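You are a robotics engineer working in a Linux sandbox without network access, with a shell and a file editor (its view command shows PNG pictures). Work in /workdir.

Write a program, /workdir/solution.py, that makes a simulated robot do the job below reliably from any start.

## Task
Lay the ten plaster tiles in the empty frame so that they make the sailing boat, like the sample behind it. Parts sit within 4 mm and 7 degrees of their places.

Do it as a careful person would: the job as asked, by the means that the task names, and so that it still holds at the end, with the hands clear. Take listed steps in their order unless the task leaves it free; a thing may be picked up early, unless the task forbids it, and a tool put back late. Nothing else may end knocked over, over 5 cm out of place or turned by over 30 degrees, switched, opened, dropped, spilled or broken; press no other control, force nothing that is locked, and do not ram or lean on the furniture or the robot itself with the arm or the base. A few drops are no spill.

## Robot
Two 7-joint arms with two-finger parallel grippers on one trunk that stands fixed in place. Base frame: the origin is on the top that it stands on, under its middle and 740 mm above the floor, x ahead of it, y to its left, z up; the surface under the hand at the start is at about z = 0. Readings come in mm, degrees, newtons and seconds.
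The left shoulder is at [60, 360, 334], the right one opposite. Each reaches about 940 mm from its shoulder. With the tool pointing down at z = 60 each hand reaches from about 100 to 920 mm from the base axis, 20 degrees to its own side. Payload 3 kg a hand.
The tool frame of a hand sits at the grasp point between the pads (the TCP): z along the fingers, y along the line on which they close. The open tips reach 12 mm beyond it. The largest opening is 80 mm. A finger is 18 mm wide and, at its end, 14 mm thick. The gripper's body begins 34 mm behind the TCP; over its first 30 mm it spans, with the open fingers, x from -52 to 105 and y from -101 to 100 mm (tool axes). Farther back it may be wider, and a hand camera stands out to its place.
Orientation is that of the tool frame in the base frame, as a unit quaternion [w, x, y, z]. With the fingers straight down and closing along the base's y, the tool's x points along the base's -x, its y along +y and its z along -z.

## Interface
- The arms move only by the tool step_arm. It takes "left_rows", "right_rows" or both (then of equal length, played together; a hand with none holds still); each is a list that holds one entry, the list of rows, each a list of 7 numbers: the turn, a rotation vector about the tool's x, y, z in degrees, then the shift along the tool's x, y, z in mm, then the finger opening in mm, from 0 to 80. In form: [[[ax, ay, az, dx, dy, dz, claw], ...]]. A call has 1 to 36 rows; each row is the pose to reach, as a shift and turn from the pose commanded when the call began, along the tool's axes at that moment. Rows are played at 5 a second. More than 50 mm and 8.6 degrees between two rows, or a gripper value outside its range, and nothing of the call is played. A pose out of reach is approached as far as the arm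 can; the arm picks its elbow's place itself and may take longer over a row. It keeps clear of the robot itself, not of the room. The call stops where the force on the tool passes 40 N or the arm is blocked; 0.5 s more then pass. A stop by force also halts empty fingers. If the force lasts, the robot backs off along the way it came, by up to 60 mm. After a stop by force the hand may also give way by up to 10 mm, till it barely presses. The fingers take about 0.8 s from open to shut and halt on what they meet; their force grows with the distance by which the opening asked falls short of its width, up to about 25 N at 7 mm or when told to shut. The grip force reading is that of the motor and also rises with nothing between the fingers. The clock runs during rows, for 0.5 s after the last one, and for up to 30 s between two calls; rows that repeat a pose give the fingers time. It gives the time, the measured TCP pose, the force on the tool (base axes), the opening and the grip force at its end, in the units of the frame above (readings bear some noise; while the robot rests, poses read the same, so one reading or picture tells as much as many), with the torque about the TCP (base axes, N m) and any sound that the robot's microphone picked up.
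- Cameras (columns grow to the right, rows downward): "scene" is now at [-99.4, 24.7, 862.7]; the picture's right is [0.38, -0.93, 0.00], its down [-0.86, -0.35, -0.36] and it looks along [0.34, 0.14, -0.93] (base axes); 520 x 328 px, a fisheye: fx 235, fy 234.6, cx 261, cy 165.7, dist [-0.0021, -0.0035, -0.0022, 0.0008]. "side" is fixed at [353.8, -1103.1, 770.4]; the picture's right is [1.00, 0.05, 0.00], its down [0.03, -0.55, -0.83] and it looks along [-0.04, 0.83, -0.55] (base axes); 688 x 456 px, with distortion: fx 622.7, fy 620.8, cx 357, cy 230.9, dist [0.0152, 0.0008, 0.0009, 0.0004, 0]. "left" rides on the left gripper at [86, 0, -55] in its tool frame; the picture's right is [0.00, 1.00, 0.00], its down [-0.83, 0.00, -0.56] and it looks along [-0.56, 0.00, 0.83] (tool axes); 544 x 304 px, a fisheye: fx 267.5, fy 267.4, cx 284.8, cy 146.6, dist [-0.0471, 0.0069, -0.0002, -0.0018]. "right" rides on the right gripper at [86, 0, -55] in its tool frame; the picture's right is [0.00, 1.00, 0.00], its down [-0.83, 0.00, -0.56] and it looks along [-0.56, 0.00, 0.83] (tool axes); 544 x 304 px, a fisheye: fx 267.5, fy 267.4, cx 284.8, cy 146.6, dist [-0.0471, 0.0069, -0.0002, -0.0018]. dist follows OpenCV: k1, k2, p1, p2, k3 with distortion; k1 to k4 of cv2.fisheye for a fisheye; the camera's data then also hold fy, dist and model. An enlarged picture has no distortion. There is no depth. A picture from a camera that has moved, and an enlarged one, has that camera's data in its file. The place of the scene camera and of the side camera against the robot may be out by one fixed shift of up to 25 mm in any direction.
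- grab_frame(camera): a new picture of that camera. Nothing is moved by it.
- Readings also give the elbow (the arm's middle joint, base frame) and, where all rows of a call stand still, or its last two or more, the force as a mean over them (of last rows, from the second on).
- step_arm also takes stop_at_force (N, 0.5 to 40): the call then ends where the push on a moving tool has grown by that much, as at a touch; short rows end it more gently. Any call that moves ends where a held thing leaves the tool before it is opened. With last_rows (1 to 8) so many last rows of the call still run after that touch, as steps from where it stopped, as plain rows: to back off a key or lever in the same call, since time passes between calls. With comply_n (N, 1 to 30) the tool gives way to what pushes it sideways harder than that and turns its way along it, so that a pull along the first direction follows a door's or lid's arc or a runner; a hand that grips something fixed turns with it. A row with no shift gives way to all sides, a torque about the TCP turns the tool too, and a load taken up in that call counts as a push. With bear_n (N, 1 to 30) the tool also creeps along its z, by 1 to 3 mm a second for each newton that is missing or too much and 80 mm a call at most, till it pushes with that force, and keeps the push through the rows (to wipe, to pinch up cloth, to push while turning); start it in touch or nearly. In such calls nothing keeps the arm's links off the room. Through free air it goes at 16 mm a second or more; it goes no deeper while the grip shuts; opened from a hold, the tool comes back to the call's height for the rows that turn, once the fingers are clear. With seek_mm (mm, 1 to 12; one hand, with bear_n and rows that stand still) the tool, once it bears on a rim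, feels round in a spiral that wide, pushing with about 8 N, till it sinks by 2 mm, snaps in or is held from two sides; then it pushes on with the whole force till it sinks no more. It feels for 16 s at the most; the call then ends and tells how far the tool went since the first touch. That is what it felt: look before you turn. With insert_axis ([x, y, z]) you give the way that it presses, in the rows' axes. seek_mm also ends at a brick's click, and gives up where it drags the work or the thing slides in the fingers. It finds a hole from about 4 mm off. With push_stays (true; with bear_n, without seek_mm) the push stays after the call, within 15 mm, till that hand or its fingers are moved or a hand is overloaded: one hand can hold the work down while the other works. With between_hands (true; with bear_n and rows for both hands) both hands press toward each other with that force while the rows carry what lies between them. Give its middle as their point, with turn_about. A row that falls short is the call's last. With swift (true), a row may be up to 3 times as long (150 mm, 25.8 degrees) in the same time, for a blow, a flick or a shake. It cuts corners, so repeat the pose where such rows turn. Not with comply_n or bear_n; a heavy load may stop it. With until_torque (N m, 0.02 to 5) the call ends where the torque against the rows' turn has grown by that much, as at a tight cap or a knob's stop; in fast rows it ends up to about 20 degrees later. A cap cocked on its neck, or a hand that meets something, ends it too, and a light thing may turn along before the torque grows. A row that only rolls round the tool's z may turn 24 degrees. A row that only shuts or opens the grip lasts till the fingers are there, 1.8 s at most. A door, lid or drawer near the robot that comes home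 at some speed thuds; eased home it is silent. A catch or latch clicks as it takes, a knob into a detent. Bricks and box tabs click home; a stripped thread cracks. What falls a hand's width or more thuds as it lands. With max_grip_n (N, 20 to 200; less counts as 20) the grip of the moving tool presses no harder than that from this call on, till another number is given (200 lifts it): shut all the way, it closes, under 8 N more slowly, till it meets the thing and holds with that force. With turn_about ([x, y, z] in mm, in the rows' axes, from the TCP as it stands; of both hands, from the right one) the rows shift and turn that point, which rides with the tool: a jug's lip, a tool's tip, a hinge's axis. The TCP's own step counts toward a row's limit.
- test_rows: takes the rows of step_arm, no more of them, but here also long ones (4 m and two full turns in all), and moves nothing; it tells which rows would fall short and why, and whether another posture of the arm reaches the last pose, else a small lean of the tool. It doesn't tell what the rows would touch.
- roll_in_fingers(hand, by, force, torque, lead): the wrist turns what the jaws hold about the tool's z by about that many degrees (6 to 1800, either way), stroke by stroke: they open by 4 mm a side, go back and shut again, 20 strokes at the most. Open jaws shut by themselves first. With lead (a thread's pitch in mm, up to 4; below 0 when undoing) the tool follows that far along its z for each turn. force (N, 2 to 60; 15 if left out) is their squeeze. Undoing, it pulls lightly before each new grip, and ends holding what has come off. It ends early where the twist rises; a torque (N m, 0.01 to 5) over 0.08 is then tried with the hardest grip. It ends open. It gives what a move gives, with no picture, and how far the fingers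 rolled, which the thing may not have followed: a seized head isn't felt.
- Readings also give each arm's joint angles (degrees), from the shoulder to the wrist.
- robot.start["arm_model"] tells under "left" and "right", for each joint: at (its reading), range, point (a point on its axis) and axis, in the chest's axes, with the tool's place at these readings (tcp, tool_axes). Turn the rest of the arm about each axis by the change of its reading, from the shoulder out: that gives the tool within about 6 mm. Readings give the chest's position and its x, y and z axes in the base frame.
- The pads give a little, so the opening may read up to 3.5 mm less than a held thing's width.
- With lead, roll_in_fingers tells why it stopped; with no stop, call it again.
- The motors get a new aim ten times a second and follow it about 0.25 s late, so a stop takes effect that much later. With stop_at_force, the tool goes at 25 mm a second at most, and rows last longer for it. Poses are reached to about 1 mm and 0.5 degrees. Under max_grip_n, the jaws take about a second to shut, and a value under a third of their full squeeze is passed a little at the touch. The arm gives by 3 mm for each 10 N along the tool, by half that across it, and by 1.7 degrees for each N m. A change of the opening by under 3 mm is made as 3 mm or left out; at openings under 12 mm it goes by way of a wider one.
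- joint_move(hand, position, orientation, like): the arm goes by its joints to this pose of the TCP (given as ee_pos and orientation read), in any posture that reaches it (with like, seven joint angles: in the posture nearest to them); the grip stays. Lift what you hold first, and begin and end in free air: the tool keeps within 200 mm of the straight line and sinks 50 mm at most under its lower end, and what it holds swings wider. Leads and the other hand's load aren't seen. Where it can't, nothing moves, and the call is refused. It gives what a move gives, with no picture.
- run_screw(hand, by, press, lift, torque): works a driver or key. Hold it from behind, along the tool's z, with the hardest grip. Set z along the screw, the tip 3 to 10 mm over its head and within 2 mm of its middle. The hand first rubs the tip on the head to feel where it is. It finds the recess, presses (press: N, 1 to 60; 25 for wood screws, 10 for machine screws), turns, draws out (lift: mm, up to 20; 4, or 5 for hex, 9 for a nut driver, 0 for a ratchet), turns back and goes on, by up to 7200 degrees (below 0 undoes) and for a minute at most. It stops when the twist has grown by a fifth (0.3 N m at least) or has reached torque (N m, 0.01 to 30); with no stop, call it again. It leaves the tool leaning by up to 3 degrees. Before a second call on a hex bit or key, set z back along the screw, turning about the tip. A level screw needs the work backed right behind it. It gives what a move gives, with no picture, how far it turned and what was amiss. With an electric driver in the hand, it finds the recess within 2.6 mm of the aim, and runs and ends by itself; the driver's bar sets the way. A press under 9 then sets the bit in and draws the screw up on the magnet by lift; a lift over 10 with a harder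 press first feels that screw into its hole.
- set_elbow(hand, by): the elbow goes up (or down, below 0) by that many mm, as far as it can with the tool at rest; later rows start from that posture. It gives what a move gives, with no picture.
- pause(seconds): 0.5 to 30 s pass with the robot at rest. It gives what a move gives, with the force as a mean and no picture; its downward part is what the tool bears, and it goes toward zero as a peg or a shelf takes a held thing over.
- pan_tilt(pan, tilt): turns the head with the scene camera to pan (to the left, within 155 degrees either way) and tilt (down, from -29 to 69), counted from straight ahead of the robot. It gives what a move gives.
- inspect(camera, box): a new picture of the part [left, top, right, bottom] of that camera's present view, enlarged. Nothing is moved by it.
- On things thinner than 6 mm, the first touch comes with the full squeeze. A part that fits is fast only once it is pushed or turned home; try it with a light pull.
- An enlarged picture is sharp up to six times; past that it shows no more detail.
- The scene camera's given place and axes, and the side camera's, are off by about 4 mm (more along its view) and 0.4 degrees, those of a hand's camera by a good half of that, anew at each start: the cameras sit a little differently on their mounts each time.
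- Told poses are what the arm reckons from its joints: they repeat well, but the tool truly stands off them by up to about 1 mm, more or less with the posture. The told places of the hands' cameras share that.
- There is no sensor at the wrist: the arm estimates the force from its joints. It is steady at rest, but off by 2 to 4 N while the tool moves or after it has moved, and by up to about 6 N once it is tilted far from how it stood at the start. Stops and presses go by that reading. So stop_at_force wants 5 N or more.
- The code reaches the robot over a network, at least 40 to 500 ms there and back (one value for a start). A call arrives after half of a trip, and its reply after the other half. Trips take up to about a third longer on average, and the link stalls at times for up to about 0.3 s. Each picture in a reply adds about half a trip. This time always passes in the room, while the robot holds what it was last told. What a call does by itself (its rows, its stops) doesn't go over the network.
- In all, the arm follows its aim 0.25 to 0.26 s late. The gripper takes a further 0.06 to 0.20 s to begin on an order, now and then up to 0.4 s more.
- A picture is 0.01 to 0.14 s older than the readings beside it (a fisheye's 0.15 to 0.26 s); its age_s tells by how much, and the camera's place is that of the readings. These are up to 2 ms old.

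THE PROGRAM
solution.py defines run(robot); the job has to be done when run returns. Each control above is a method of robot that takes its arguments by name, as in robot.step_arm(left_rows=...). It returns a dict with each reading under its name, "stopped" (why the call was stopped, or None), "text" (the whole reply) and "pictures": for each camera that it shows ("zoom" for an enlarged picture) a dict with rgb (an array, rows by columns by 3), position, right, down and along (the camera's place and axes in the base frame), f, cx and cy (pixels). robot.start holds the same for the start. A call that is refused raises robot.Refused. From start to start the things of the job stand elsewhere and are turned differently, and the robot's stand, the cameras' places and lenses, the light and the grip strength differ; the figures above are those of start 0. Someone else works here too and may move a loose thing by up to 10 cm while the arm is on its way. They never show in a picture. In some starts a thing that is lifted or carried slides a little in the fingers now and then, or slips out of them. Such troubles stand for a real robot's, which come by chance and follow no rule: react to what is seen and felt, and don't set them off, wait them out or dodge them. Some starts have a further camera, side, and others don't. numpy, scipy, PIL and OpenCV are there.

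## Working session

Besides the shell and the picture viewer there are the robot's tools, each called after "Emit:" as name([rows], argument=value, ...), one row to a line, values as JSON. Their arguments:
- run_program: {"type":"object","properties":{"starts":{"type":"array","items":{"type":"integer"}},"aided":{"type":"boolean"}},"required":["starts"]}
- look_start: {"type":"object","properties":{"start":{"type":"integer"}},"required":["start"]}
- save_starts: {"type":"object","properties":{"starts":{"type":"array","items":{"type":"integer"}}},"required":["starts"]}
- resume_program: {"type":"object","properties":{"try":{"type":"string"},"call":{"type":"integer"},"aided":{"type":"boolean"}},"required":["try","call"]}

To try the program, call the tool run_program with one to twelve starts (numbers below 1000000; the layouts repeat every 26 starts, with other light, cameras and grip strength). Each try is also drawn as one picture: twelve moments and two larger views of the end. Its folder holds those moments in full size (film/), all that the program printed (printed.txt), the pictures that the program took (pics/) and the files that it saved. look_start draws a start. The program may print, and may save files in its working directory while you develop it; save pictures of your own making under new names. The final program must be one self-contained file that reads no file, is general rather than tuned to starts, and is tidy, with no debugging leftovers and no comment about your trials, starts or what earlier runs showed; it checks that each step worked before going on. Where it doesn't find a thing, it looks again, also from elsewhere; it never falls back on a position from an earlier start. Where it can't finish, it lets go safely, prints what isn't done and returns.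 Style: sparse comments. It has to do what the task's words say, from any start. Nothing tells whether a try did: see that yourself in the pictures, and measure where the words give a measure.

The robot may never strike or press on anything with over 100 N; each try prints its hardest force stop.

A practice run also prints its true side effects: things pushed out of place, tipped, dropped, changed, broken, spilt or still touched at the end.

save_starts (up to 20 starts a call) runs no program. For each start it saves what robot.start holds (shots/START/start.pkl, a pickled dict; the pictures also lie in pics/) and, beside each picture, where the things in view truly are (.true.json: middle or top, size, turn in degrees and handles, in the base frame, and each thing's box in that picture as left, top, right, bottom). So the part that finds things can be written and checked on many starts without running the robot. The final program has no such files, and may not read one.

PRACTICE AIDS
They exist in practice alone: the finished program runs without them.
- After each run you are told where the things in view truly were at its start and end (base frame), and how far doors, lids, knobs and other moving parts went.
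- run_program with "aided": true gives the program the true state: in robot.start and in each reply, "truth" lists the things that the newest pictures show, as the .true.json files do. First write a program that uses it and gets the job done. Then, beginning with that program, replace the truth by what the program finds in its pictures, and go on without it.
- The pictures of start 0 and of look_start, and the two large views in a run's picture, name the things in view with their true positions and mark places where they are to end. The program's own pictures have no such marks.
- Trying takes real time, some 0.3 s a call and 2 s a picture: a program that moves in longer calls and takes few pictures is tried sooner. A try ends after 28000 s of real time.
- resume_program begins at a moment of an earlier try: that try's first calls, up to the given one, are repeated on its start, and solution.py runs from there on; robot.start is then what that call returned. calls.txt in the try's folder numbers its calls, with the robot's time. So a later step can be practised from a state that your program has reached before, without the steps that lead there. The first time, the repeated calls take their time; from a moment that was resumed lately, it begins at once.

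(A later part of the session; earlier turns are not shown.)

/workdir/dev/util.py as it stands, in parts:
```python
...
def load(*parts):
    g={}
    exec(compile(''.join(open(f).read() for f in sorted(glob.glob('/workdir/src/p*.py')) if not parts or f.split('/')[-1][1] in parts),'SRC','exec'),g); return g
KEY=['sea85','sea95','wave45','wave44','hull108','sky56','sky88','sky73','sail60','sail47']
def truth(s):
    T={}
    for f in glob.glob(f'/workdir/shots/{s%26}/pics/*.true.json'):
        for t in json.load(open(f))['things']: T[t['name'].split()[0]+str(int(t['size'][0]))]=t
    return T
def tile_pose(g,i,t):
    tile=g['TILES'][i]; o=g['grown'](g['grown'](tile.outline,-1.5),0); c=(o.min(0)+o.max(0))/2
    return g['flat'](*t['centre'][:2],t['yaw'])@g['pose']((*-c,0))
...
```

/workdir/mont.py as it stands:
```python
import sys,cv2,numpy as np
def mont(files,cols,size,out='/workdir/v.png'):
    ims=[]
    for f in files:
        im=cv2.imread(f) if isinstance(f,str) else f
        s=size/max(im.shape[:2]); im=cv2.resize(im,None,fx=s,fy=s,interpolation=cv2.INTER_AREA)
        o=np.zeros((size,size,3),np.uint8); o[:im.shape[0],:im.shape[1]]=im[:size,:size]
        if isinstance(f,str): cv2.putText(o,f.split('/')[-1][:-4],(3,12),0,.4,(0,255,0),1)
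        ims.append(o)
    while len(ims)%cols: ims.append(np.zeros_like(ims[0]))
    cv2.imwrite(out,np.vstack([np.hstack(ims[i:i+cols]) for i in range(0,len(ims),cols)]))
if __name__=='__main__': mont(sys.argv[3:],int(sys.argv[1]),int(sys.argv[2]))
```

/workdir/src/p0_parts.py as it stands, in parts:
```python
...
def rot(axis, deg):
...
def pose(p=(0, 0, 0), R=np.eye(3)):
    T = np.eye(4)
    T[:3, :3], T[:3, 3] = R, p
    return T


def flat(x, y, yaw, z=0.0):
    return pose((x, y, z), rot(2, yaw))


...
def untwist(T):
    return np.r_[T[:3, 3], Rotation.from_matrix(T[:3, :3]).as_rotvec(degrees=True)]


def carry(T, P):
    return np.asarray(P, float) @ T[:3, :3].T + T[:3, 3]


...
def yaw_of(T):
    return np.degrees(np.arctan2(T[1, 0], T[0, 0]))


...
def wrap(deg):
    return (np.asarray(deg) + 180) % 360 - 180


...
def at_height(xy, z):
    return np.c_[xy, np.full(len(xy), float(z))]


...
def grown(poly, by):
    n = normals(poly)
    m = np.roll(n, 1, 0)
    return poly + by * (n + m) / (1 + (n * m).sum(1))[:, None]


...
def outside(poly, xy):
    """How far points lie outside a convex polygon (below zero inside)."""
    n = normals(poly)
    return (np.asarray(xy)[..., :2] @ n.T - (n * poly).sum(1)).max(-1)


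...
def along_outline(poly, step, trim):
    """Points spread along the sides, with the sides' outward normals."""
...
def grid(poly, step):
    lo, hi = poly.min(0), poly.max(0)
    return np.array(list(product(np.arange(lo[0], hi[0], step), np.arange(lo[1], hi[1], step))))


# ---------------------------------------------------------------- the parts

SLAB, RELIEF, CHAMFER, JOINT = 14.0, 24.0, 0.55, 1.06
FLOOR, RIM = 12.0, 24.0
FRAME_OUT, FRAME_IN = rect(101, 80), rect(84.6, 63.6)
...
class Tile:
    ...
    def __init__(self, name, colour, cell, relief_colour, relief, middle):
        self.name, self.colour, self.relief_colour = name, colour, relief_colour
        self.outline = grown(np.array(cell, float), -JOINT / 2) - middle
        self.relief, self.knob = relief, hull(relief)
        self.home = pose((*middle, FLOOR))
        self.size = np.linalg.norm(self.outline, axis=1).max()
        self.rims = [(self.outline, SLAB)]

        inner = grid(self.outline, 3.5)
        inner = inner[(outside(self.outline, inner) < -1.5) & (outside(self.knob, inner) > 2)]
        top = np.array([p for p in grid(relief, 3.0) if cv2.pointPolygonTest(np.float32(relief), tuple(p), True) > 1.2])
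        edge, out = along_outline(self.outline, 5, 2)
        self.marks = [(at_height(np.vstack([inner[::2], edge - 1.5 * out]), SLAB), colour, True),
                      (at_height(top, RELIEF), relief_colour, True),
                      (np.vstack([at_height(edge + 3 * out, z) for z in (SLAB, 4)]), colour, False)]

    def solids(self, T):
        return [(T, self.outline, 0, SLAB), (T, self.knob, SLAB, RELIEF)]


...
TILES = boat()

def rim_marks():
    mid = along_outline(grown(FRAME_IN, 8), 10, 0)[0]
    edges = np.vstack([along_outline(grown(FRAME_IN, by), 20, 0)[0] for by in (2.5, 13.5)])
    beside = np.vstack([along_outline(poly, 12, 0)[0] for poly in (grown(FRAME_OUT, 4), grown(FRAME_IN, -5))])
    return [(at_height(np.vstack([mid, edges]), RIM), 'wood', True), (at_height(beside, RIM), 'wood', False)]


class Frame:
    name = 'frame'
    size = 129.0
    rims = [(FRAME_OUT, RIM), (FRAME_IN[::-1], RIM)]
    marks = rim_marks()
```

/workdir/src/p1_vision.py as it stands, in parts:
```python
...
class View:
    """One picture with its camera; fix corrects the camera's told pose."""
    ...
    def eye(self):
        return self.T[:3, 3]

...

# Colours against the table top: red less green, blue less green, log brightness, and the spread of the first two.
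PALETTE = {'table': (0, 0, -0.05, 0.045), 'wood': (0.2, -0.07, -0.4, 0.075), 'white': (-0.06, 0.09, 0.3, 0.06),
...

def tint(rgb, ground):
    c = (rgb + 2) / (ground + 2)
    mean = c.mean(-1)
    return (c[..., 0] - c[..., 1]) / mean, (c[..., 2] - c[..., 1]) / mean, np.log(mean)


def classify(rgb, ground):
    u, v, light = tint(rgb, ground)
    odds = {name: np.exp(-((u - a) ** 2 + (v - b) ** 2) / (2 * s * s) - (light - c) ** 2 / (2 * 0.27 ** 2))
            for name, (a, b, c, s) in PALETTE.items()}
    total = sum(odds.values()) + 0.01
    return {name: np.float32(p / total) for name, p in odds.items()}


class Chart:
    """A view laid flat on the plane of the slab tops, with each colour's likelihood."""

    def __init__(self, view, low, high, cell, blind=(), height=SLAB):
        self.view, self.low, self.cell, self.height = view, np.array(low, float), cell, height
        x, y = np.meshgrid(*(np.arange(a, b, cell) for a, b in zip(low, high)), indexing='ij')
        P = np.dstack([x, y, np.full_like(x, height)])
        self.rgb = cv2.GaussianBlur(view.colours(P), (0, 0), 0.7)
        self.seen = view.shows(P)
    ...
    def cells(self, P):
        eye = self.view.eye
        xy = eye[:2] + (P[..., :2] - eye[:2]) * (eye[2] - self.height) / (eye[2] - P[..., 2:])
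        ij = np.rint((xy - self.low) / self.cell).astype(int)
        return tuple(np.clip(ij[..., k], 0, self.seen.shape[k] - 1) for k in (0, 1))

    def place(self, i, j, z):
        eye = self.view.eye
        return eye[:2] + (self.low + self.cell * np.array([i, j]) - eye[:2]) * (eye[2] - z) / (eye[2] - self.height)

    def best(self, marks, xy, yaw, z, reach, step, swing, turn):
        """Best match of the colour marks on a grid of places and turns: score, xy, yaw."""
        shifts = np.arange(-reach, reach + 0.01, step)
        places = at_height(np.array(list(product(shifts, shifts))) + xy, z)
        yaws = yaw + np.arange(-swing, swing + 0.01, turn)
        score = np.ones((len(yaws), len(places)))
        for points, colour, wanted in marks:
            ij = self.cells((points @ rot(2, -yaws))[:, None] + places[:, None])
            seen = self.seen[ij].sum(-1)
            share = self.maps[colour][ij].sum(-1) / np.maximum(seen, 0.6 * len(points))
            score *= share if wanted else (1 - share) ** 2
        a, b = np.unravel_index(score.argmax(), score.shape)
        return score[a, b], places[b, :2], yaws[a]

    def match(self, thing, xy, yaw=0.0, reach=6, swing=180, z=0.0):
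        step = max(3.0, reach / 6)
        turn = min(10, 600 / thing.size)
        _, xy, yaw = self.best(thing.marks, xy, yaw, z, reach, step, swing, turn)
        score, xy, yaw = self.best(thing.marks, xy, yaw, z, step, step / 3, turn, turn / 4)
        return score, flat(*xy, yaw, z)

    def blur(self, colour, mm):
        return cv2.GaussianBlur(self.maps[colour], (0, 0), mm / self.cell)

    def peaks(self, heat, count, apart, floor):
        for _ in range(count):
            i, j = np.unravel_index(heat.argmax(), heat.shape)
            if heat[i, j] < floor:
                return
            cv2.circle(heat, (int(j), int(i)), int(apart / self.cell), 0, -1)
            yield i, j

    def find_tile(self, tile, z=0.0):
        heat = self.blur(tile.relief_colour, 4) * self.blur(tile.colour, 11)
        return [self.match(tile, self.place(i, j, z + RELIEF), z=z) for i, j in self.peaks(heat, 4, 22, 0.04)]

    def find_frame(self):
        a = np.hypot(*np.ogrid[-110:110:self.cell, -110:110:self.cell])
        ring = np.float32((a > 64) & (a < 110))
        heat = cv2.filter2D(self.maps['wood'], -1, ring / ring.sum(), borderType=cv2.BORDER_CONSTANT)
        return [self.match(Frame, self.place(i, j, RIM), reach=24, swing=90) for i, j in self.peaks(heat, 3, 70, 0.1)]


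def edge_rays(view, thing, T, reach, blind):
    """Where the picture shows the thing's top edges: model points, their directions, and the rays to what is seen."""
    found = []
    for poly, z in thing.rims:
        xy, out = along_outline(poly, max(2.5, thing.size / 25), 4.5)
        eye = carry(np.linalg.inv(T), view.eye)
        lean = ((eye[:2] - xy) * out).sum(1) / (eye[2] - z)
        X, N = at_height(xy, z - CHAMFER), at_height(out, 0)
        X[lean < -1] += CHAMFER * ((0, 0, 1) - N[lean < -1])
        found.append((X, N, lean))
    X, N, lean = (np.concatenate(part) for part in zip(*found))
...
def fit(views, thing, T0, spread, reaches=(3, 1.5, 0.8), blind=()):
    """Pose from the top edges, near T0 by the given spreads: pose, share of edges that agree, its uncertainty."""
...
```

View /workdir/v2.png

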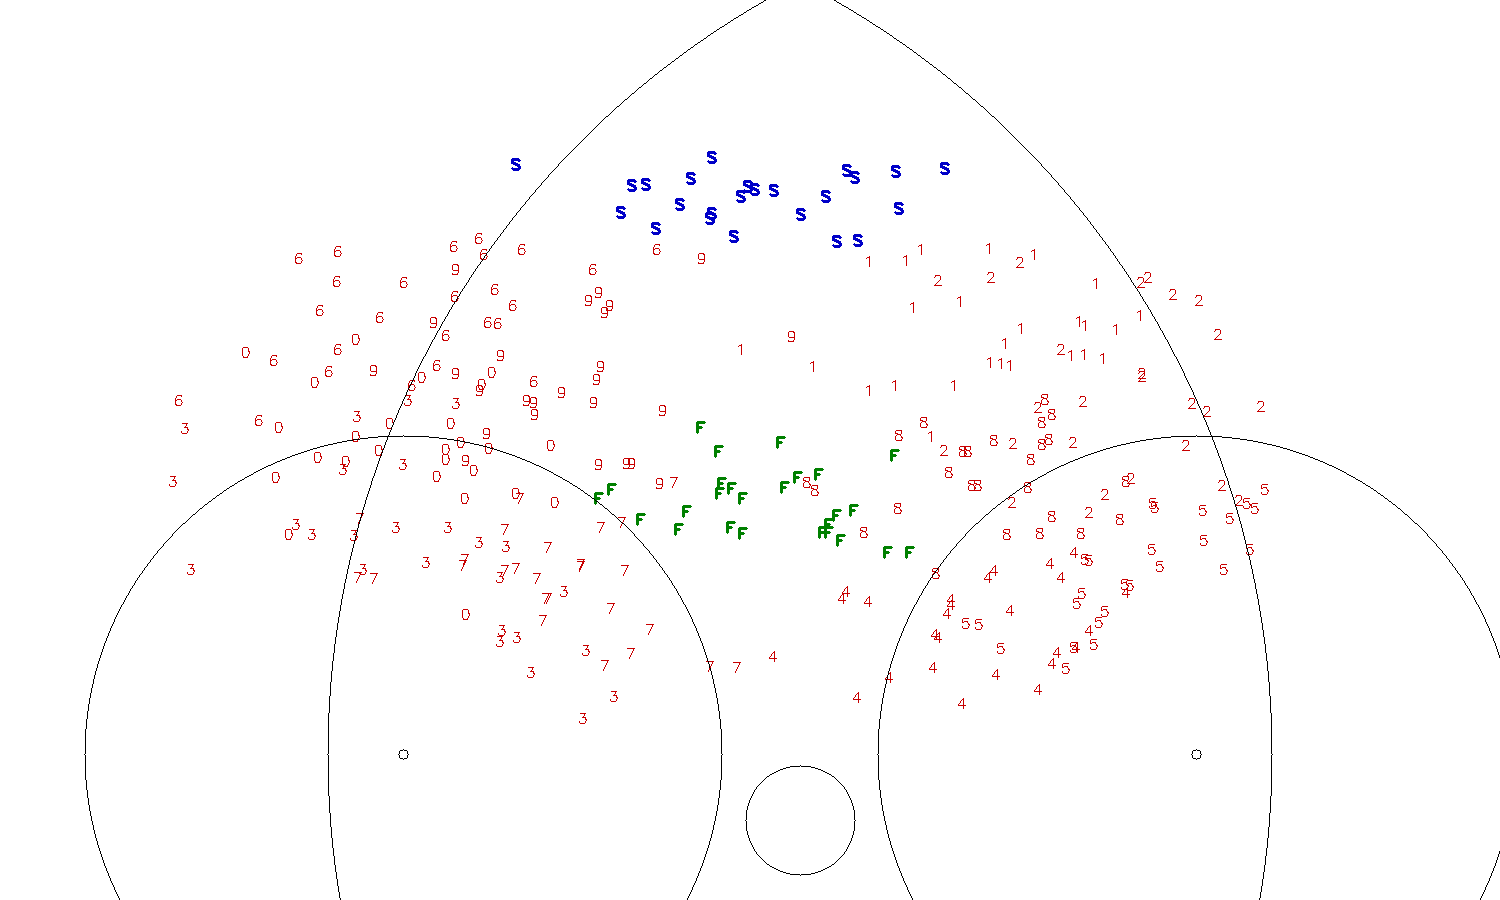

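```bash
cd /workdir && python - <<'E'
s=open('src/p0_parts.py').read()
s=s.rstrip('\n')+'''


def plaque_marks():
    plaque = pose((0, -6, 105), rot(0, 60))
    return [(np.vstack([carry(plaque @ tile.home, tile.marks[0][0][::2]) for tile in TILES if tile.colour == colour]),
             colour, True) for colour in ('sky', 'navy', 'red', 'yellow', 'green')]


class Sample:
    size = 100.0
    marks = plaque_marks()
    profile = np.array([(-68, 0), (66, 0), (66, 15), (38, 175), (16, 186), (-9, 175), (-68, 74)], float)

    @staticmethod
    def solid(T):
        return T @ ACROSS, Sample.profile, -101, 101


'''
s=s.replace('''# ---------------------------------------------------------------- the parts
''','''# A solid is a convex prism: pose, outline, and its two ends along z. ACROSS lays that z along x.
ACROSS = pose(R=np.eye(3)[:, [1, 2, 0]])


def distance_to(solid, P):
    T, poly, low, high = solid
    local = (P - T[:3, 3]) @ T[:3, :3]
    a, b = outside(poly, local), np.maximum(low - local[..., 2], local[..., 2] - high)
    return np.where((a > 0) & (b > 0), np.hypot(a, b), np.maximum(a, b))


# ---------------------------------------------------------------- the parts
''')
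open('src/p0_parts.py','w').write(s)
s=open('src/p1_vision.py').read()
s=s.replace('''

def edge_rays(''','''
    def find_sample(self):
        heat = (self.blur('sky', 40) * self.blur('navy', 50) * self.blur('red', 35) * self.blur('yellow', 35)) ** 0.25
        return [self.match(Sample, self.place(i, j, 115), -90, 48, 60) for i, j in self.peaks(heat, 3, 90, 0.01)]


def edge_rays(''')
open('src/p1_vision.py','w').write(s)
E
cat > t6.py <<'E'
import sys; sys.path.insert(0,'dev')
from util import *
g=load('0','1'); globals().update(g)
for s in (7,9,1,3,22):
    T=truth(s); V=lambda n:View(next(iter(pickle.load(open(f'runs/009_start{s}/{n}.pkl','rb'))['pictures'].values())))
    t=time.time()
    vs=[V(n) for n in('z0','z1','z2')]
    c=Chart(vs[1],(60,-350),(900,500),2.5)
    ss=sorted(c.find_sample(),key=lambda m:-m[0]); S=ss[0][1]
    print(s,'sample',[round(m[0],3) for m in ss],S[:2,3]-T['sample202']['centre'][:2],wrap(yaw_of(S)-T['sample202']['yaw']),time.time()-t)
    bl=[Sample.solid(S)]
    c=Chart(vs[1],(60,-350),(600,500),2.5,bl)
    ff=sorted(c.find_frame(),key=lambda m:-m[0]); F,sh,d=fit([vs[1]],Frame,ff[0][1],[8,8,20,.3,.3,4],(8,4,2))
    print('  frame',[round(m[0],3) for m in ff],F[:3,3]-np.r_[T['plaque202']['centre'][:2],0],wrap(2*(yaw_of(F)-T['plaque202']['yaw']))/2,sh,d)
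    cs=[Chart(v,(30,y-280),(640,y+280),1.5,bl) for v,y in zip(vs,(-270,70,410))]
    for i,k in enumerate(KEY):
        T0=tile_pose(g,i,T[k]); out=[]
        for c in cs:
            for sc,A in c.find_tile(TILES[i]):
                if sc<0.03: continue
                B,sh,d=fit([c.view],TILES[i],A,[3,3,.01,.01,.01,5],(4,2,1.5))
                out.append((round(float(sc),2),round(sh,2),np.round(B[:2,3]-T0[:2,3]).astype(int).tolist(),int(wrap(yaw_of(B)-yaw_of(T0)))))
        print('  ',k,sorted(out,reverse=True)[:4])
    print(time.time()-t)
E
python t6.py | sed 's/np.float[0-9]*//g'
```

```text
7 sample [(0.167), (0.162), (0.075)] [ 3.25 -6.49] -1.0 0.2589993476867676
  frame [(0.533), (0.323), (0.298)] [ 1.6  -6.39  1.71] -0.05593438737469114 0.8315217391304348 [0.58 0.19 1.27 0.26 0.22 0.11]
   sea85 [(0.52, (0.97), [0, -8], 0), (0.51, (0.97), [0, -8], 0), (0.29, (0.45), [1, -14], 178), (0.27, (0.48), [2, -14], -178)]
   sea95 [(0.53, (0.98), [3, -5], 0), (0.35, (0.94), [3, -11], 0), (0.11, (0.15), [217, 496], -52), (0.11, (0.12), [217, 496], -74)]
   wave45 [(0.18, (1.0), [4, -7], 0), (0.09, (0.29), [3, 2], -82), (0.08, (0.27), [-269, 514], 65), (0.08, (0.25), [-276, 539], -71)]
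   wave44 [(0.48, (1.0), [0, -8], 1), (0.48, (1.0), [0, -8], 1)]
   hull108 [(0.45, (0.88), [4, -7], 0), (0.43, (0.89), [4, -7], 0), (0.15, (0.21), [93, 17], -108), (0.1, (0.46), [414, 619], -157)]
   sky56 [(0.66, (1.0), [4, -8], 0), (0.66, (1.0), [4, -8], 0), (0.33, (0.4), [150, 686], -30), (0.33, (0.35), [149, 685], -29)]
   sky88 [(0.54, (0.97), [0, -6], 0), (0.54, (0.95), [0, -6], 0), (0.52, (0.97), [0, -6], 0), (0.46, (0.95), [0, -6], 0)]
   sky73 [(0.85, (1.0), [2, -8], 0), (0.74, (1.0), [2, -8], 0), (0.27, (0.7), [7, -6], 144)]
   sail60 [(0.48, (1.0), [4, -6], 0), (0.21, (0.29), [-128, -37], 133), (0.19, (0.33), [-109, 18], 125), (0.13, (0.32), [-121, -3], 4)]
   sail47 [(0.5, (0.93), [0, -7], 0), (0.42, (0.91), [0, -7], 0), (0.12, (0.14), [315, 240], 52), (0.1, (0.29), [285, 221], 78)]
2.1240086555480957
9 sample [(0.142), (0.141), (0.128)] [-6.31 -1.98] -0.5 0.2175593376159668
  frame [(0.585), (0.286), (0.279)] [-2.73 -0.02 -3.95] -0.0694900144565338 0.8251121076233184 [0.28 0.69 1.31 0.2  0.25 0.13]
   sea85 [(0.56, (0.93), [-5, -1], 0), (0.39, (0.56), [-7, -7], 177)]
   sea95 [(0.52, (0.79), [-6, -1], -1), (0.41, (0.79), [-6, -1], -1), (0.11, (0.15), [0, -24], 26), (0.09, (0.34), [185, 468], -97)]
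   wave45 [(0.41, (0.88), [-7, 2], 0), (0.3, (0.94), [-7, 2], 0), (0.09, (0.35), [-3, 24], 124), (0.08, (0.32), [-2, 25], 121)]
   wave44 [(0.44, (0.94), [-4, 0], 0)]
   hull108 [(0.52, (1.0), [-5, 0], 0), (0.42, (0.66), [-3, -6], 179), (0.12, (0.46), [112, -106], -142), (0.11, (0.49), [85, -70], 36)]
   sky56 [(0.83, (1.0), [-5, 1], 0), (0.82, (1.0), [-4, 1], 0), (0.48, (1.0), [-4, 2], 0), (0.46, (0.33), [1, 1], 0)]
   sky88 [(0.38, (0.63), [-8, -8], 0), (0.36, (0.37), [-8, 3], -177), (0.27, (0.21), [-365, -645], -70), (0.26, (0.3), [-371, -640], 110)]
   sky73 [(0.3, (0.58), [-4, 0], 0), (0.3, (0.33), [-1, -7], 144)]
   sail60 [(0.64, (1.0), [-5, 0], 0), (0.64, (0.99), [-5, 0], 0), (0.23, (0.35), [-108, 117], -42), (0.2, (0.3), [-108, 60], 105)]
   sail47 [(0.23, (0.97), [-6, -1], 0), (0.2, (0.19), [-285, 70], 29), (0.16, (0.97), [-6, -1], 0), (0.14, (0.14), [137, 332], 62)]
1.9570820331573486
1 sample [(0.254), (0.235), (0.038)] [ 10.87 -11.14] -1.0 0.19413971900939941
  frame [(0.593), (0.295), (0.29)] [  7.35 -10.12   2.94] 0.0955310024952496 0.8968609865470852 [0.3  0.63 1.27 0.2  0.24 0.13]
   sea85 [(0.53, (0.97), [9, -10], 0), (0.35, (0.85), [9, -9], 0)]
   sea95 [(0.6, (1.0), [8, -10], 0), (0.59, (0.98), [8, -11], 0), (0.35, (0.96), [9, -14], 0), (0.32, (0.98), [9, -15], 0)]
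   wave45 [(0.68, (1.0), [9, -12], 0), (0.31, (0.45), [-191, 626], 8), (0.26, (0.39), [-183, 628], -84), (0.08, (0.21), [-176, 612], 74)]
   wave44 []
   hull108 [(0.64, (1.0), [9, -10], 0), (0.56, (1.0), [9, -11], 0), (0.55, (1.0), [8, -10], 0), (0.49, (0.49), [8, -5], 179)]
   sky56 [(0.62, (1.0), [8, -12], 0), (0.31, (0.31), [308, 599], -168), (0.31, (0.16), [304, 606], 38), (0.28, (0.55), [12, -6], 0)]
   sky88 [(0.37, (0.66), [7, -16], 0), (0.36, (0.22), [1, -16], -169), (0.34, (0.43), [5, -7], -177), (0.2, (0.2), [-290, -631], 162)]
   sky73 [(0.61, (1.0), [9, -9], 0), (0.6, (1.0), [9, -9], 0), (0.49, (1.0), [9, -9], 0), (0.34, (0.07), [4, -6], 146)]
   sail60 [(0.52, (1.0), [8, -11], 0), (0.52, (1.0), [8, -11], 0), (0.24, (0.24), [-171, -63], -157), (0.23, (0.2), [-170, -63], -156)]
   sail47 [(0.5, (0.97), [9, -9], 0), (0.48, (0.98), [9, -9], 0), (0.11, (0.0), [-133, -74], -100), (0.1, (0.29), [276, 235], 54)]
2.208075523376465
3 sample [(0.15), (0.132), (0.0)] [ 5.56 -1.04] -0.5 0.1893444061279297
  frame [(0.545), (0.276), (0.272)] [ 5.03  0.89 -0.32] -0.379750016319349 1.0 [0.15 0.5  1.02 0.19 0.25 0.12]
   sea85 [(0.47, (0.98), [5, -3], 0), (0.39, (0.96), [5, -3], 0), (0.28, (0.56), [6, -8], 178), (0.25, (0.47), [8, -14], -179)]
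   sea95 [(0.4, (0.62), [3, -1], 178), (0.36, (0.62), [5, 4], 178), (0.12, (0.29), [183, 591], -74), (0.11, (0.36), [185, 568], 145)]
   wave45 [(0.27, (0.85), [2, 0], 0), (0.06, (0.3), [-325, 592], 60)]
   wave44 [(0.66, (0.96), [6, 1], 0), (0.65, (0.96), [6, 1], 0)]
   hull108 [(0.37, (1.0), [4, 2], 0), (0.37, (1.0), [4, 2], 0), (0.1, (0.47), [240, 18], 22), (0.09, (0.43), [238, 13], 20)]
   sky56 [(0.69, (0.96), [4, 1], 0), (0.64, (0.96), [4, 1], 0), (0.29, (0.51), [308, 538], 161), (0.29, (0.38), [307, 538], 162)]
   sky88 [(0.48, (0.99), [4, -2], 0), (0.48, (0.97), [4, -2], 0), (0.35, (0.54), [6, -8], 1), (0.35, (0.53), [7, -9], 1)]
   sky73 [(0.58, (1.0), [5, 1], 0), (0.53, (1.0), [5, 1], 0), (0.49, (1.0), [5, 1], 0), (0.48, (1.0), [5, 1], 0)]
   sail60 [(0.37, (0.95), [3, 0], 0), (0.24, (0.17), [2, -2], 95), (0.13, (0.24), [-239, -30], -174), (0.12, (0.21), [-270, 21], 150)]
   sail47 [(0.31, (0.91), [5, 0], 0), (0.18, (0.49), [5, 0], -125), (0.12, (0.33), [244, 302], 67), (0.1, (0.4), [269, 321], 46)]
2.0658700466156006
22 sample [(0.116), (0.059), (0.0)] [19.38 12.07] 0.5 0.19080495834350586
  frame [(0.517), (0.33), (0.294)] [ 6.99 10.53 11.34] -0.043215590878205035 1.0 [0.55 0.42 1.24 0.22 0.21 0.11]
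   sea85 [(0.51, (0.95), [10, 19], 0), (0.36, (0.5), [11, 9], -178)]
   sea95 [(0.49, (0.91), [15, 10], 0), (0.46, (0.61), [16, 8], -178), (0.43, (0.65), [16, 6], 178), (0.39, (0.57), [15, 14], 177)]
   wave45 [(0.36, (0.95), [18, 9], 0), (0.28, (0.95), [19, 9], 0), (0.12, (0.23), [18, 20], 137), (0.1, (0.36), [22, 21], 125)]
   wave44 []
   hull108 [(0.41, (0.8), [12, 8], 0), (0.39, (0.84), [13, 9], 0), (0.38, (0.71), [11, 1], 0), (0.37, (0.74), [14, 2], 179)]
   sky56 [(0.82, (0.74), [12, 6], 0), (0.82, (0.74), [12, 6], 0), (0.75, (0.76), [12, 6], 0), (0.55, (0.81), [12, 6], 0)]
   sky88 [(0.42, (0.78), [13, 21], 0), (0.33, (0.46), [14, 13], 5), (0.29, (0.14), [-333, -584], -126), (0.28, (0.21), [-330, -586], -124)]
   sky73 [(0.58, (1.0), [9, 18], 0), (0.58, (1.0), [9, 18], 0), (0.33, (0.06), [5, 21], -141)]
   sail60 [(0.51, (1.0), [14, 10], 0), (0.36, (0.98), [13, 9], 0), (0.22, (0.52), [-108, -11], 152), (0.21, (0.44), [-108, -11], 151)]
   sail47 [(0.32, (0.91), [12, 17], 0), (0.14, (0.3), [12, 14], -158), (0.11, (0.34), [223, 353], 26), (0.09, (0.2), [224, 324], 87)]
1.9049274921417236
```

```bash
cd /workdir && python - <<'E'
s=open('src/p0_parts.py').read()
a=s.index('        inner = grid(self.outline, 3.5)'); b=s.index('    def solids(self, T):')
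s=s[:a]+'''        inner = grid(self.outline, 5.0)
        self.face = inner[(outside(self.outline, inner) < -1.5) & (outside(self.knob, inner) > 2)]
        self.top = np.array([p for p in grid(relief, 3.0) if cv2.pointPolygonTest(np.float32(relief), tuple(p), True) > 1.2])
        self.edge, self.out = along_outline(self.outline, 5, 2)

    def marks(self, lean):
        """Points that must (or must not) show a colour to an eye that is lean aside for each mm up."""
        z = np.where(self.out @ lean > 0, 1, SLAB)
        face = np.vstack([self.face, self.edge - 1.5 * self.out])
        face = face[(outside(self.knob, face + 5 * lean) > 1) & (outside(self.knob, face + 10 * lean) > 1)]
        foot = np.c_[self.edge - 1.5 * self.out, z][z < SLAB]
        return [(np.vstack([at_height(face, SLAB), foot]), self.colour, True),
                (at_height(self.top, RELIEF), self.relief_colour, True),
                (np.c_[self.edge + 2.5 * self.out, z], self.colour, False)]

'''+s[b:]
a=s.index('def rim_marks():')
s=s[:a]+'''class Frame:
    size = 129.0
    rims = [(FRAME_OUT, RIM), (FRAME_IN[::-1], RIM)]
    on = np.vstack([along_outline(grown(FRAME_IN, by), step, 0)[0] for by, step in ((2.5, 20), (8, 10), (13.5, 20))])
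    beside = along_outline(grown(FRAME_OUT, 4), 12, 0)

    @staticmethod
    def marks(lean):
        xy, out = Frame.beside
        return [(at_height(Frame.on, RIM), 'wood', True), (np.c_[xy, np.where(out @ lean > 0, 0, RIM)], 'wood', False)]


class Sample:
    size = 100.0
    plaque = pose((0, -6, 105), rot(0, 60))
    profile = np.array([(-68, 0), (66, 0), (66, 15), (38, 175), (16, 186), (-9, 175), (-68, 74)], float)

    @staticmethod
    def marks(_):
        return [(np.vstack([carry(Sample.plaque @ tile.home, at_height(tile.face[::2], SLAB))
                            for tile in TILES if tile.colour == colour]), colour, True)
                for colour in ('sky', 'navy', 'red', 'yellow', 'green')]

    @staticmethod
    def solid(T):
        return T @ ACROSS, Sample.profile, -101, 101


'''
open('src/p0_parts.py','w').write(s)
s=open('src/p1_vision.py').read()
a=s.index('# Colours against'); b=s.index('def tint(')
s=s[:a]+'''# Colours against the table top: red less green, blue less green, their spread, log brightness, its spread.
PALETTE = {'table': (0, 0, 0.045, -0.05, 0.3), 'wood': (0.2, -0.07, 0.075, -0.4, 0.3),
           'white': (-0.06, 0.09, 0.06, 0.3, 0.3), 'peach': (0.22, -0.11, 0.08, 0.1, 0.3),
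           'red': (0.64, 0.06, 0.16, -0.4, 0.5), 'navy': (-0.28, 0.66, 0.15, -0.5, 0.45),
           'sky': (-0.26, 0.35, 0.1, 0, 0.4), 'green': (-0.55, 0.17, 0.15, -0.4, 0.5),
           'yellow': (0.19, -0.58, 0.14, -0.1, 0.4), 'orange': (0.44, -0.4, 0.12, -0.1, 0.4)}


'''+s[b:]
a=s.index('    odds = {name'); b=s.index('class Chart')
s=s[:a]+'''    odds = {name: np.exp(-((u - a) ** 2 + (v - b) ** 2) / (2 * s * s) - (light - c) ** 2 / (2 * t * t))
            for name, (a, b, s, c, t) in PALETTE.items()}
    total = sum(odds.values()) + 0.01
    # In shade, white looks like the table and peach like wood.
    odds['white'] += 0.2 * odds['table']
    odds['peach'] += 0.5 * odds['wood']
    return {name: np.float32(p / total) for name, p in odds.items()}


'''+s[b:]
a=s.index('    def best(self'); b=s.index('    def blur(')
s=s[:a]+'''    def scores(self, thing, xy, z, yaws, reach, step):
        """For each turn, the best match of the colour marks on a grid of places: score, xy, yaw."""
        shifts = np.arange(-reach, reach + 0.01, step)
        places = at_height(np.array(list(product(shifts, shifts))) + xy, z)
        lean = (self.view.eye - (*xy, z)) / (self.view.eye[2] - z - SLAB)
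        for yaw in yaws:
            R, score = rot(2, yaw), 1.0
            for points, colour, wanted in thing.marks((lean @ R)[:2]):
                ij = self.cells(points @ R.T + places[:, None])
                share = self.maps[colour][ij].sum(-1) / np.maximum(self.seen[ij].sum(-1), 0.6 * len(points))
                score = score * (share if wanted else (1 - share) ** 2)
            yield score.max(), places[score.argmax(), :2], yaw

    def match(self, thing, xy, yaw=0.0, reach=9, swing=180, z=0.0):
        """The best few poses by colour, each with its score."""
        step, turn = max(3.0, reach / 6), min(10, 600 / thing.size)
        rough = self.scores(thing, xy, z, yaw + np.arange(-swing, swing + 0.01, turn), reach, step)
        rough, found = sorted(rough, key=lambda m: -m[0]), []
        for score, xy, yaw in rough:
            if len(found) < 3 and score > 0.6 * rough[0][0] and all(abs(wrap(yaw - yaw_of(T))) > 25 for _, T in found):
                fine = self.scores(thing, xy, z, yaw + np.linspace(-turn, turn, 7), step, step / 3)
                score, xy, yaw = max(fine, key=lambda m: m[0])
                found.append((score, flat(*xy, yaw, z)))
        return found

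'''+s[b:]
a=s.index('    def find_tile('); b=s.index('def edge_rays(')
s=s[:a]+'''    def tile_guesses(self, tile, z=0.0):
        heat = self.blur(tile.relief_colour, 4) * self.blur(tile.colour, 11) * (1 - self.blur('table', 4))
        return [m for i, j in self.peaks(heat, 4, 22, 0.02) for m in self.match(tile, self.place(i, j, z + RELIEF), z=z)]

    def frame_guesses(self):
        a = np.hypot(*np.ogrid[-110:110:self.cell, -110:110:self.cell])
        ring = np.float32((a > 64) & (a < 110))
        heat = cv2.filter2D(self.maps['wood'], -1, ring / ring.sum(), borderType=cv2.BORDER_CONSTANT)
        return [m for i, j in self.peaks(heat, 3, 70, 0.1) for m in self.match(Frame, self.place(i, j, RIM), 0, 24, 90)]

    def sample_guesses(self):
        heat = (self.blur('sky', 40) * self.blur('navy', 50) * self.blur('red', 35) * self.blur('yellow', 35)) ** 0.25
        return [m for i, j in self.peaks(heat, 3, 90, 0.01) for m in self.match(Sample, self.place(i, j, 115), -90, 48, 60)]


'''+s[b:]
open('src/p1_vision.py','w').write(s)
s=open('t6.py').read().replace('find_sample','sample_guesses').replace('find_frame','frame_guesses').replace('find_tile','tile_guesses')
s=s.replace("out.append((round(float(sc),2),round(sh,2),np.round(B[:2,3]-T0[:2,3]).astype(int).tolist(),int(wrap(yaw_of(B)-yaw_of(T0)))))","out.append((round(float(sc)**.5*sh,2),round(float(sc),2),np.linalg.norm(B[:2,3]-T0[:2,3]-off)<8 and abs(wrap(yaw_of(B)-yaw_of(T0)))<5))").replace("    cs=[","    off=F[:2,3]-T['plaque202']['centre'][:2]\n    cs=[").replace("print('  ',k,sorted(out,reverse=True)[:4])","print('  ',k,*[max([o[:2] for o in out if o[2]==w],default=None) for w in(True,False)],end='|')").replace("[round(m[0],3) for m in ss]","round(ss[0][0],3)").replace("[round(m[0],3) for m in ff]","round(ff[0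][0],3)")
open('t6.py','w').write(s)
E
python t6.py | sed 's/np.float[0-9]*//g; s/[()]//g'
cat > t4.py <<'E'
import sys; sys.path.insert(0,'dev')
from util import *
g=load('0','1'); globals().update(g)
P,cams=pickle.load(open('dev/ba13.pkl','rb'))
from scipy.spatial.transform import Rotation as Rot
fix={h:pose(P[h][3:],Rot.from_rotvec(P[h][:3],degrees=True).as_matrix().T) for h in('left','right')}
def V(n):
    r=pickle.load(open(f'runs/007_start13/{n}.pkl','rb')); return View(r['pictures']['zoom'],fix[r['hand']])
T=truth(13)
for i,k in enumerate(KEY):
    for n in sorted(glob.glob(f'runs/007_start13/{k}*.pkl')):
        v=V(n.split('/')[-1][:-4]); T0=tile_pose(g,i,T[k]); t=time.time()
        c=Chart(v,T0[:2,3]-90,T0[:2,3]+90,1.0); out=[]
        for sc,A in c.tile_guesses(TILES[i]):
            B,sh,d=fit([v],TILES[i],A,[3,3,.01,.01,.01,5]); out.append((sc**.5*sh,sc,sh,*untwist(np.linalg.inv(T0)@A)[[0,1,5]],*untwist(np.linalg.inv(T0)@B)[[0,1,5]]))
        print(n[17:-4],np.array(max(out,default=0)),round(time.time()-t,2))
E
python t4.py
```

```text
7 sample 0.395 [ 1.52 -5.56] -1.0 0.1385509967803955
  frame 0.558 [ 1.63 -6.41  1.65] -0.05252352163932983 0.8315217391304348 [0.59 0.2  1.28 0.26 0.22 0.12]
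   sea85 0.75, 0.58 0.33, 0.46|   sea95 0.77, 0.61 0.36, 0.46|   wave45 0.62, 0.39 0.26, 0.23|   wave44 0.85, 0.73 0.27, 0.42|   hull108 0.76, 0.76 0.44, 0.49|   sky56 0.86, 0.73 0.39, 0.41|   sky88 0.83, 0.74 0.36, 0.43|   sky73 0.89, 0.79 0.44, 0.33|   sail60 0.59, 0.34 0.2, 0.2|   sail47 0.82, 0.78 0.11, 0.13|4.901069164276123
9 sample 0.433 [-8.52 -1.05] 0.0 0.13303828239440918
  frame 0.685 [-2.71 -0.01 -3.99] -0.0705790992372215 0.820627802690583 [0.28 0.69 1.31 0.2  0.25 0.13]
   sea85 0.69, 0.58 0.45, 0.48|   sea95 0.64, 0.66 0.36, 0.5|   wave45 0.73, 0.6 0.33, 0.26|   wave44 0.79, 0.7 0.3, 0.5|   hull108 0.84, 0.7 0.47, 0.51|   sky56 0.87, 0.75 0.44, 0.5|   sky88 0.78, 0.63 0.26, 0.46|   sky73 0.31, 0.29 0.2, 0.21|   sail60 0.62, 0.39 0.31, 0.28|   sail47 0.71, 0.53 0.27, 0.11|4.597199440002441
1 sample 0.447 [  8.9 -10.9] -2.0 0.12737631797790527
  frame 0.758 [  7.37 -10.11   2.89] 0.09439343387225563 0.8968609865470852 [0.3  0.63 1.28 0.2  0.24 0.13]
   sea85 0.76, 0.6 0.38, 0.49|   sea95 0.79, 0.62 0.37, 0.45|   wave45 0.91, 0.83 0.27, 0.33|   wave44 None None|   hull108 0.88, 0.77 0.41, 0.52|   sky56 0.76, 0.57 0.4, 0.47|   sky88 0.81, 0.66 0.25, 0.45|   sky73 0.88, 0.78 0.07, 0.3|   sail60 0.61, 0.37 0.28, 0.24|   sail47 0.89, 0.82 0.15, 0.09|4.974866151809692
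3 sample 0.358 [ 3.36 -0.58] 0.0 0.12448644638061523
  frame 0.652 [ 5.03  0.89 -0.33] -0.38064728618059007 1.0 [0.15 0.5  1.02 0.19 0.25 0.12]
   sea85 0.74, 0.57 0.4, 0.28|   sea95 0.76, 0.59 0.39, 0.45|   wave45 0.66, 0.52 0.34, 0.34|   wave44 0.83, 0.75 0.32, 0.42|   hull108 0.7, 0.5 0.38, 0.34|   sky56 0.79, 0.67 0.39, 0.43|   sky88 0.82, 0.7 0.4, 0.25|   sky73 0.83, 0.68 0.24, 0.21|   sail60 0.51, 0.28 0.2, 0.21|   sail47 0.63, 0.49 0.15, 0.22|5.619800090789795
22 sample 0.302 [17.18 12.07] 1.0 0.12860870361328125
  frame 0.622 [ 7.02 10.54 11.28] -0.04418749128359423 1.0 [0.55 0.42 1.24 0.22 0.21 0.11]
   sea85 None 0.76, 0.63|   sea95 0.84, 0.73 0.84, 0.72|   wave45 None 0.87, 0.84|   wave44 None None|   hull108 0.87, 0.75 0.55, 0.49|   sky56 0.72, 0.82 0.42, 0.45|   sky88 None 0.65, 0.7|   sky73 0.84, 0.71 0.21, 0.26|   sail60 0.62, 0.38 0.31, 0.25|   sail47 0.75, 0.68 0.22, 0.36|4.608920574188232
sea85_0 [ 0.76  0.58  1.    0.72  1.11  0.67 -0.12  0.7   0.41] 0.11
sea85_2 [ 0.41  0.59  0.54  1.27 -0.34  0.67 -0.03  0.92 -0.58] 0.1
sea85_3 [ 0.81  0.66  1.   -0.48 -0.53  0.67  0.12  0.03  0.24] 0.1
sea95_0 [ 0.77  0.59  1.    0.12  0.01  1.    0.12 -0.43 -0.23] 0.25
sea95_2 [ 0.69  0.47  1.   -1.63 -1.11  1.    0.5  -0.34 -0.24] 0.25
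sea95_3 [ 0.34  0.37  0.56  2.06  0.    1.    0.89 -0.19 -0.29] 0.24
wave45_0 [ 0.66  0.43  1.    1.16  1.8  -3.    0.35  0.54 -0.57] 0.17
wave45_1 [ 0.41  0.25  0.83 -2.03  1.    0.33  0.37  0.52 -0.37] 0.03
wave45_2 [ 0.34  0.28  0.65  2.16  0.02  0.33 -0.04 -0.21  0.24] 0.09
wave45_3 [ 0.54  0.29  1.   -0.2   0.73  3.67  0.36  0.13 -0.61] 0.07
wave44_0 [ 0.91  0.83  1.    0.73  0.02  1.    0.1  -0.17 -0.02] 0.03
hull108_0 [ 0.83  0.69  1.    0.18  1.19  2.   -0.5   1.13  0.17] 0.26
sky56_0 [ 0.86  0.74  1.   -0.47 -0.82 -1.33 -0.1  -0.48 -0.4 ] 0.21
sky88_0 [ 0.88  0.77  1.    0.93 -0.18  1.33  0.28  0.3   0.05] 0.24
sky88_1 [ 0.57  0.33  0.99 -0.47  0.08 -2.    0.7   0.24  0.04] 0.23
sky88_2 [0.47 0.69 0.57 0.8  0.24 1.33 0.45 0.48 1.03] 0.25
sky88_3 [ 0.79  0.63  1.   -1.97 -1.61  1.33  0.57 -0.32 -0.07] 0.26
sky73_0 [ 0.83  0.69  1.   -0.75 -1.4   0.67 -0.69 -0.83  0.09] 0.21
sail60_0 [ 0.56  0.33  0.97 -0.88 -0.25 -0.67 -0.9   0.27 -0.09] 0.08
sail60_1 [ 0.49  0.24  1.   -0.63 -0.52 -0.67 -0.74 -0.08 -0.05] 0.08
sail60_2 [ 0.52  0.33  0.91 -1.05 -0.15 -0.67 -0.61 -0.32 -0.12] 0.14
sail60_3 [ 0.57  0.33  0.99 -1.7  -0.33 -0.67 -0.31  0.41 -0.13] 0.08
sail47_0 [ 0.71  0.5   1.   -0.57  0.07 -1.   -0.05  0.35 -0.02] 0.22
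sail47_1 [ 0.86  0.73  1.   -0.38  0.33 -1.    0.07 -0.15  0.08] 0.22
sail47_2 [ 0.78  0.61  1.   -0.4  -0.34 -1.    0.18 -0.57 -0.02] 0.2
sail47_3 [ 0.82  0.67  1.   -0.53 -0.76 -1.   -0.71 -0.14 -0.02] 0.15
```

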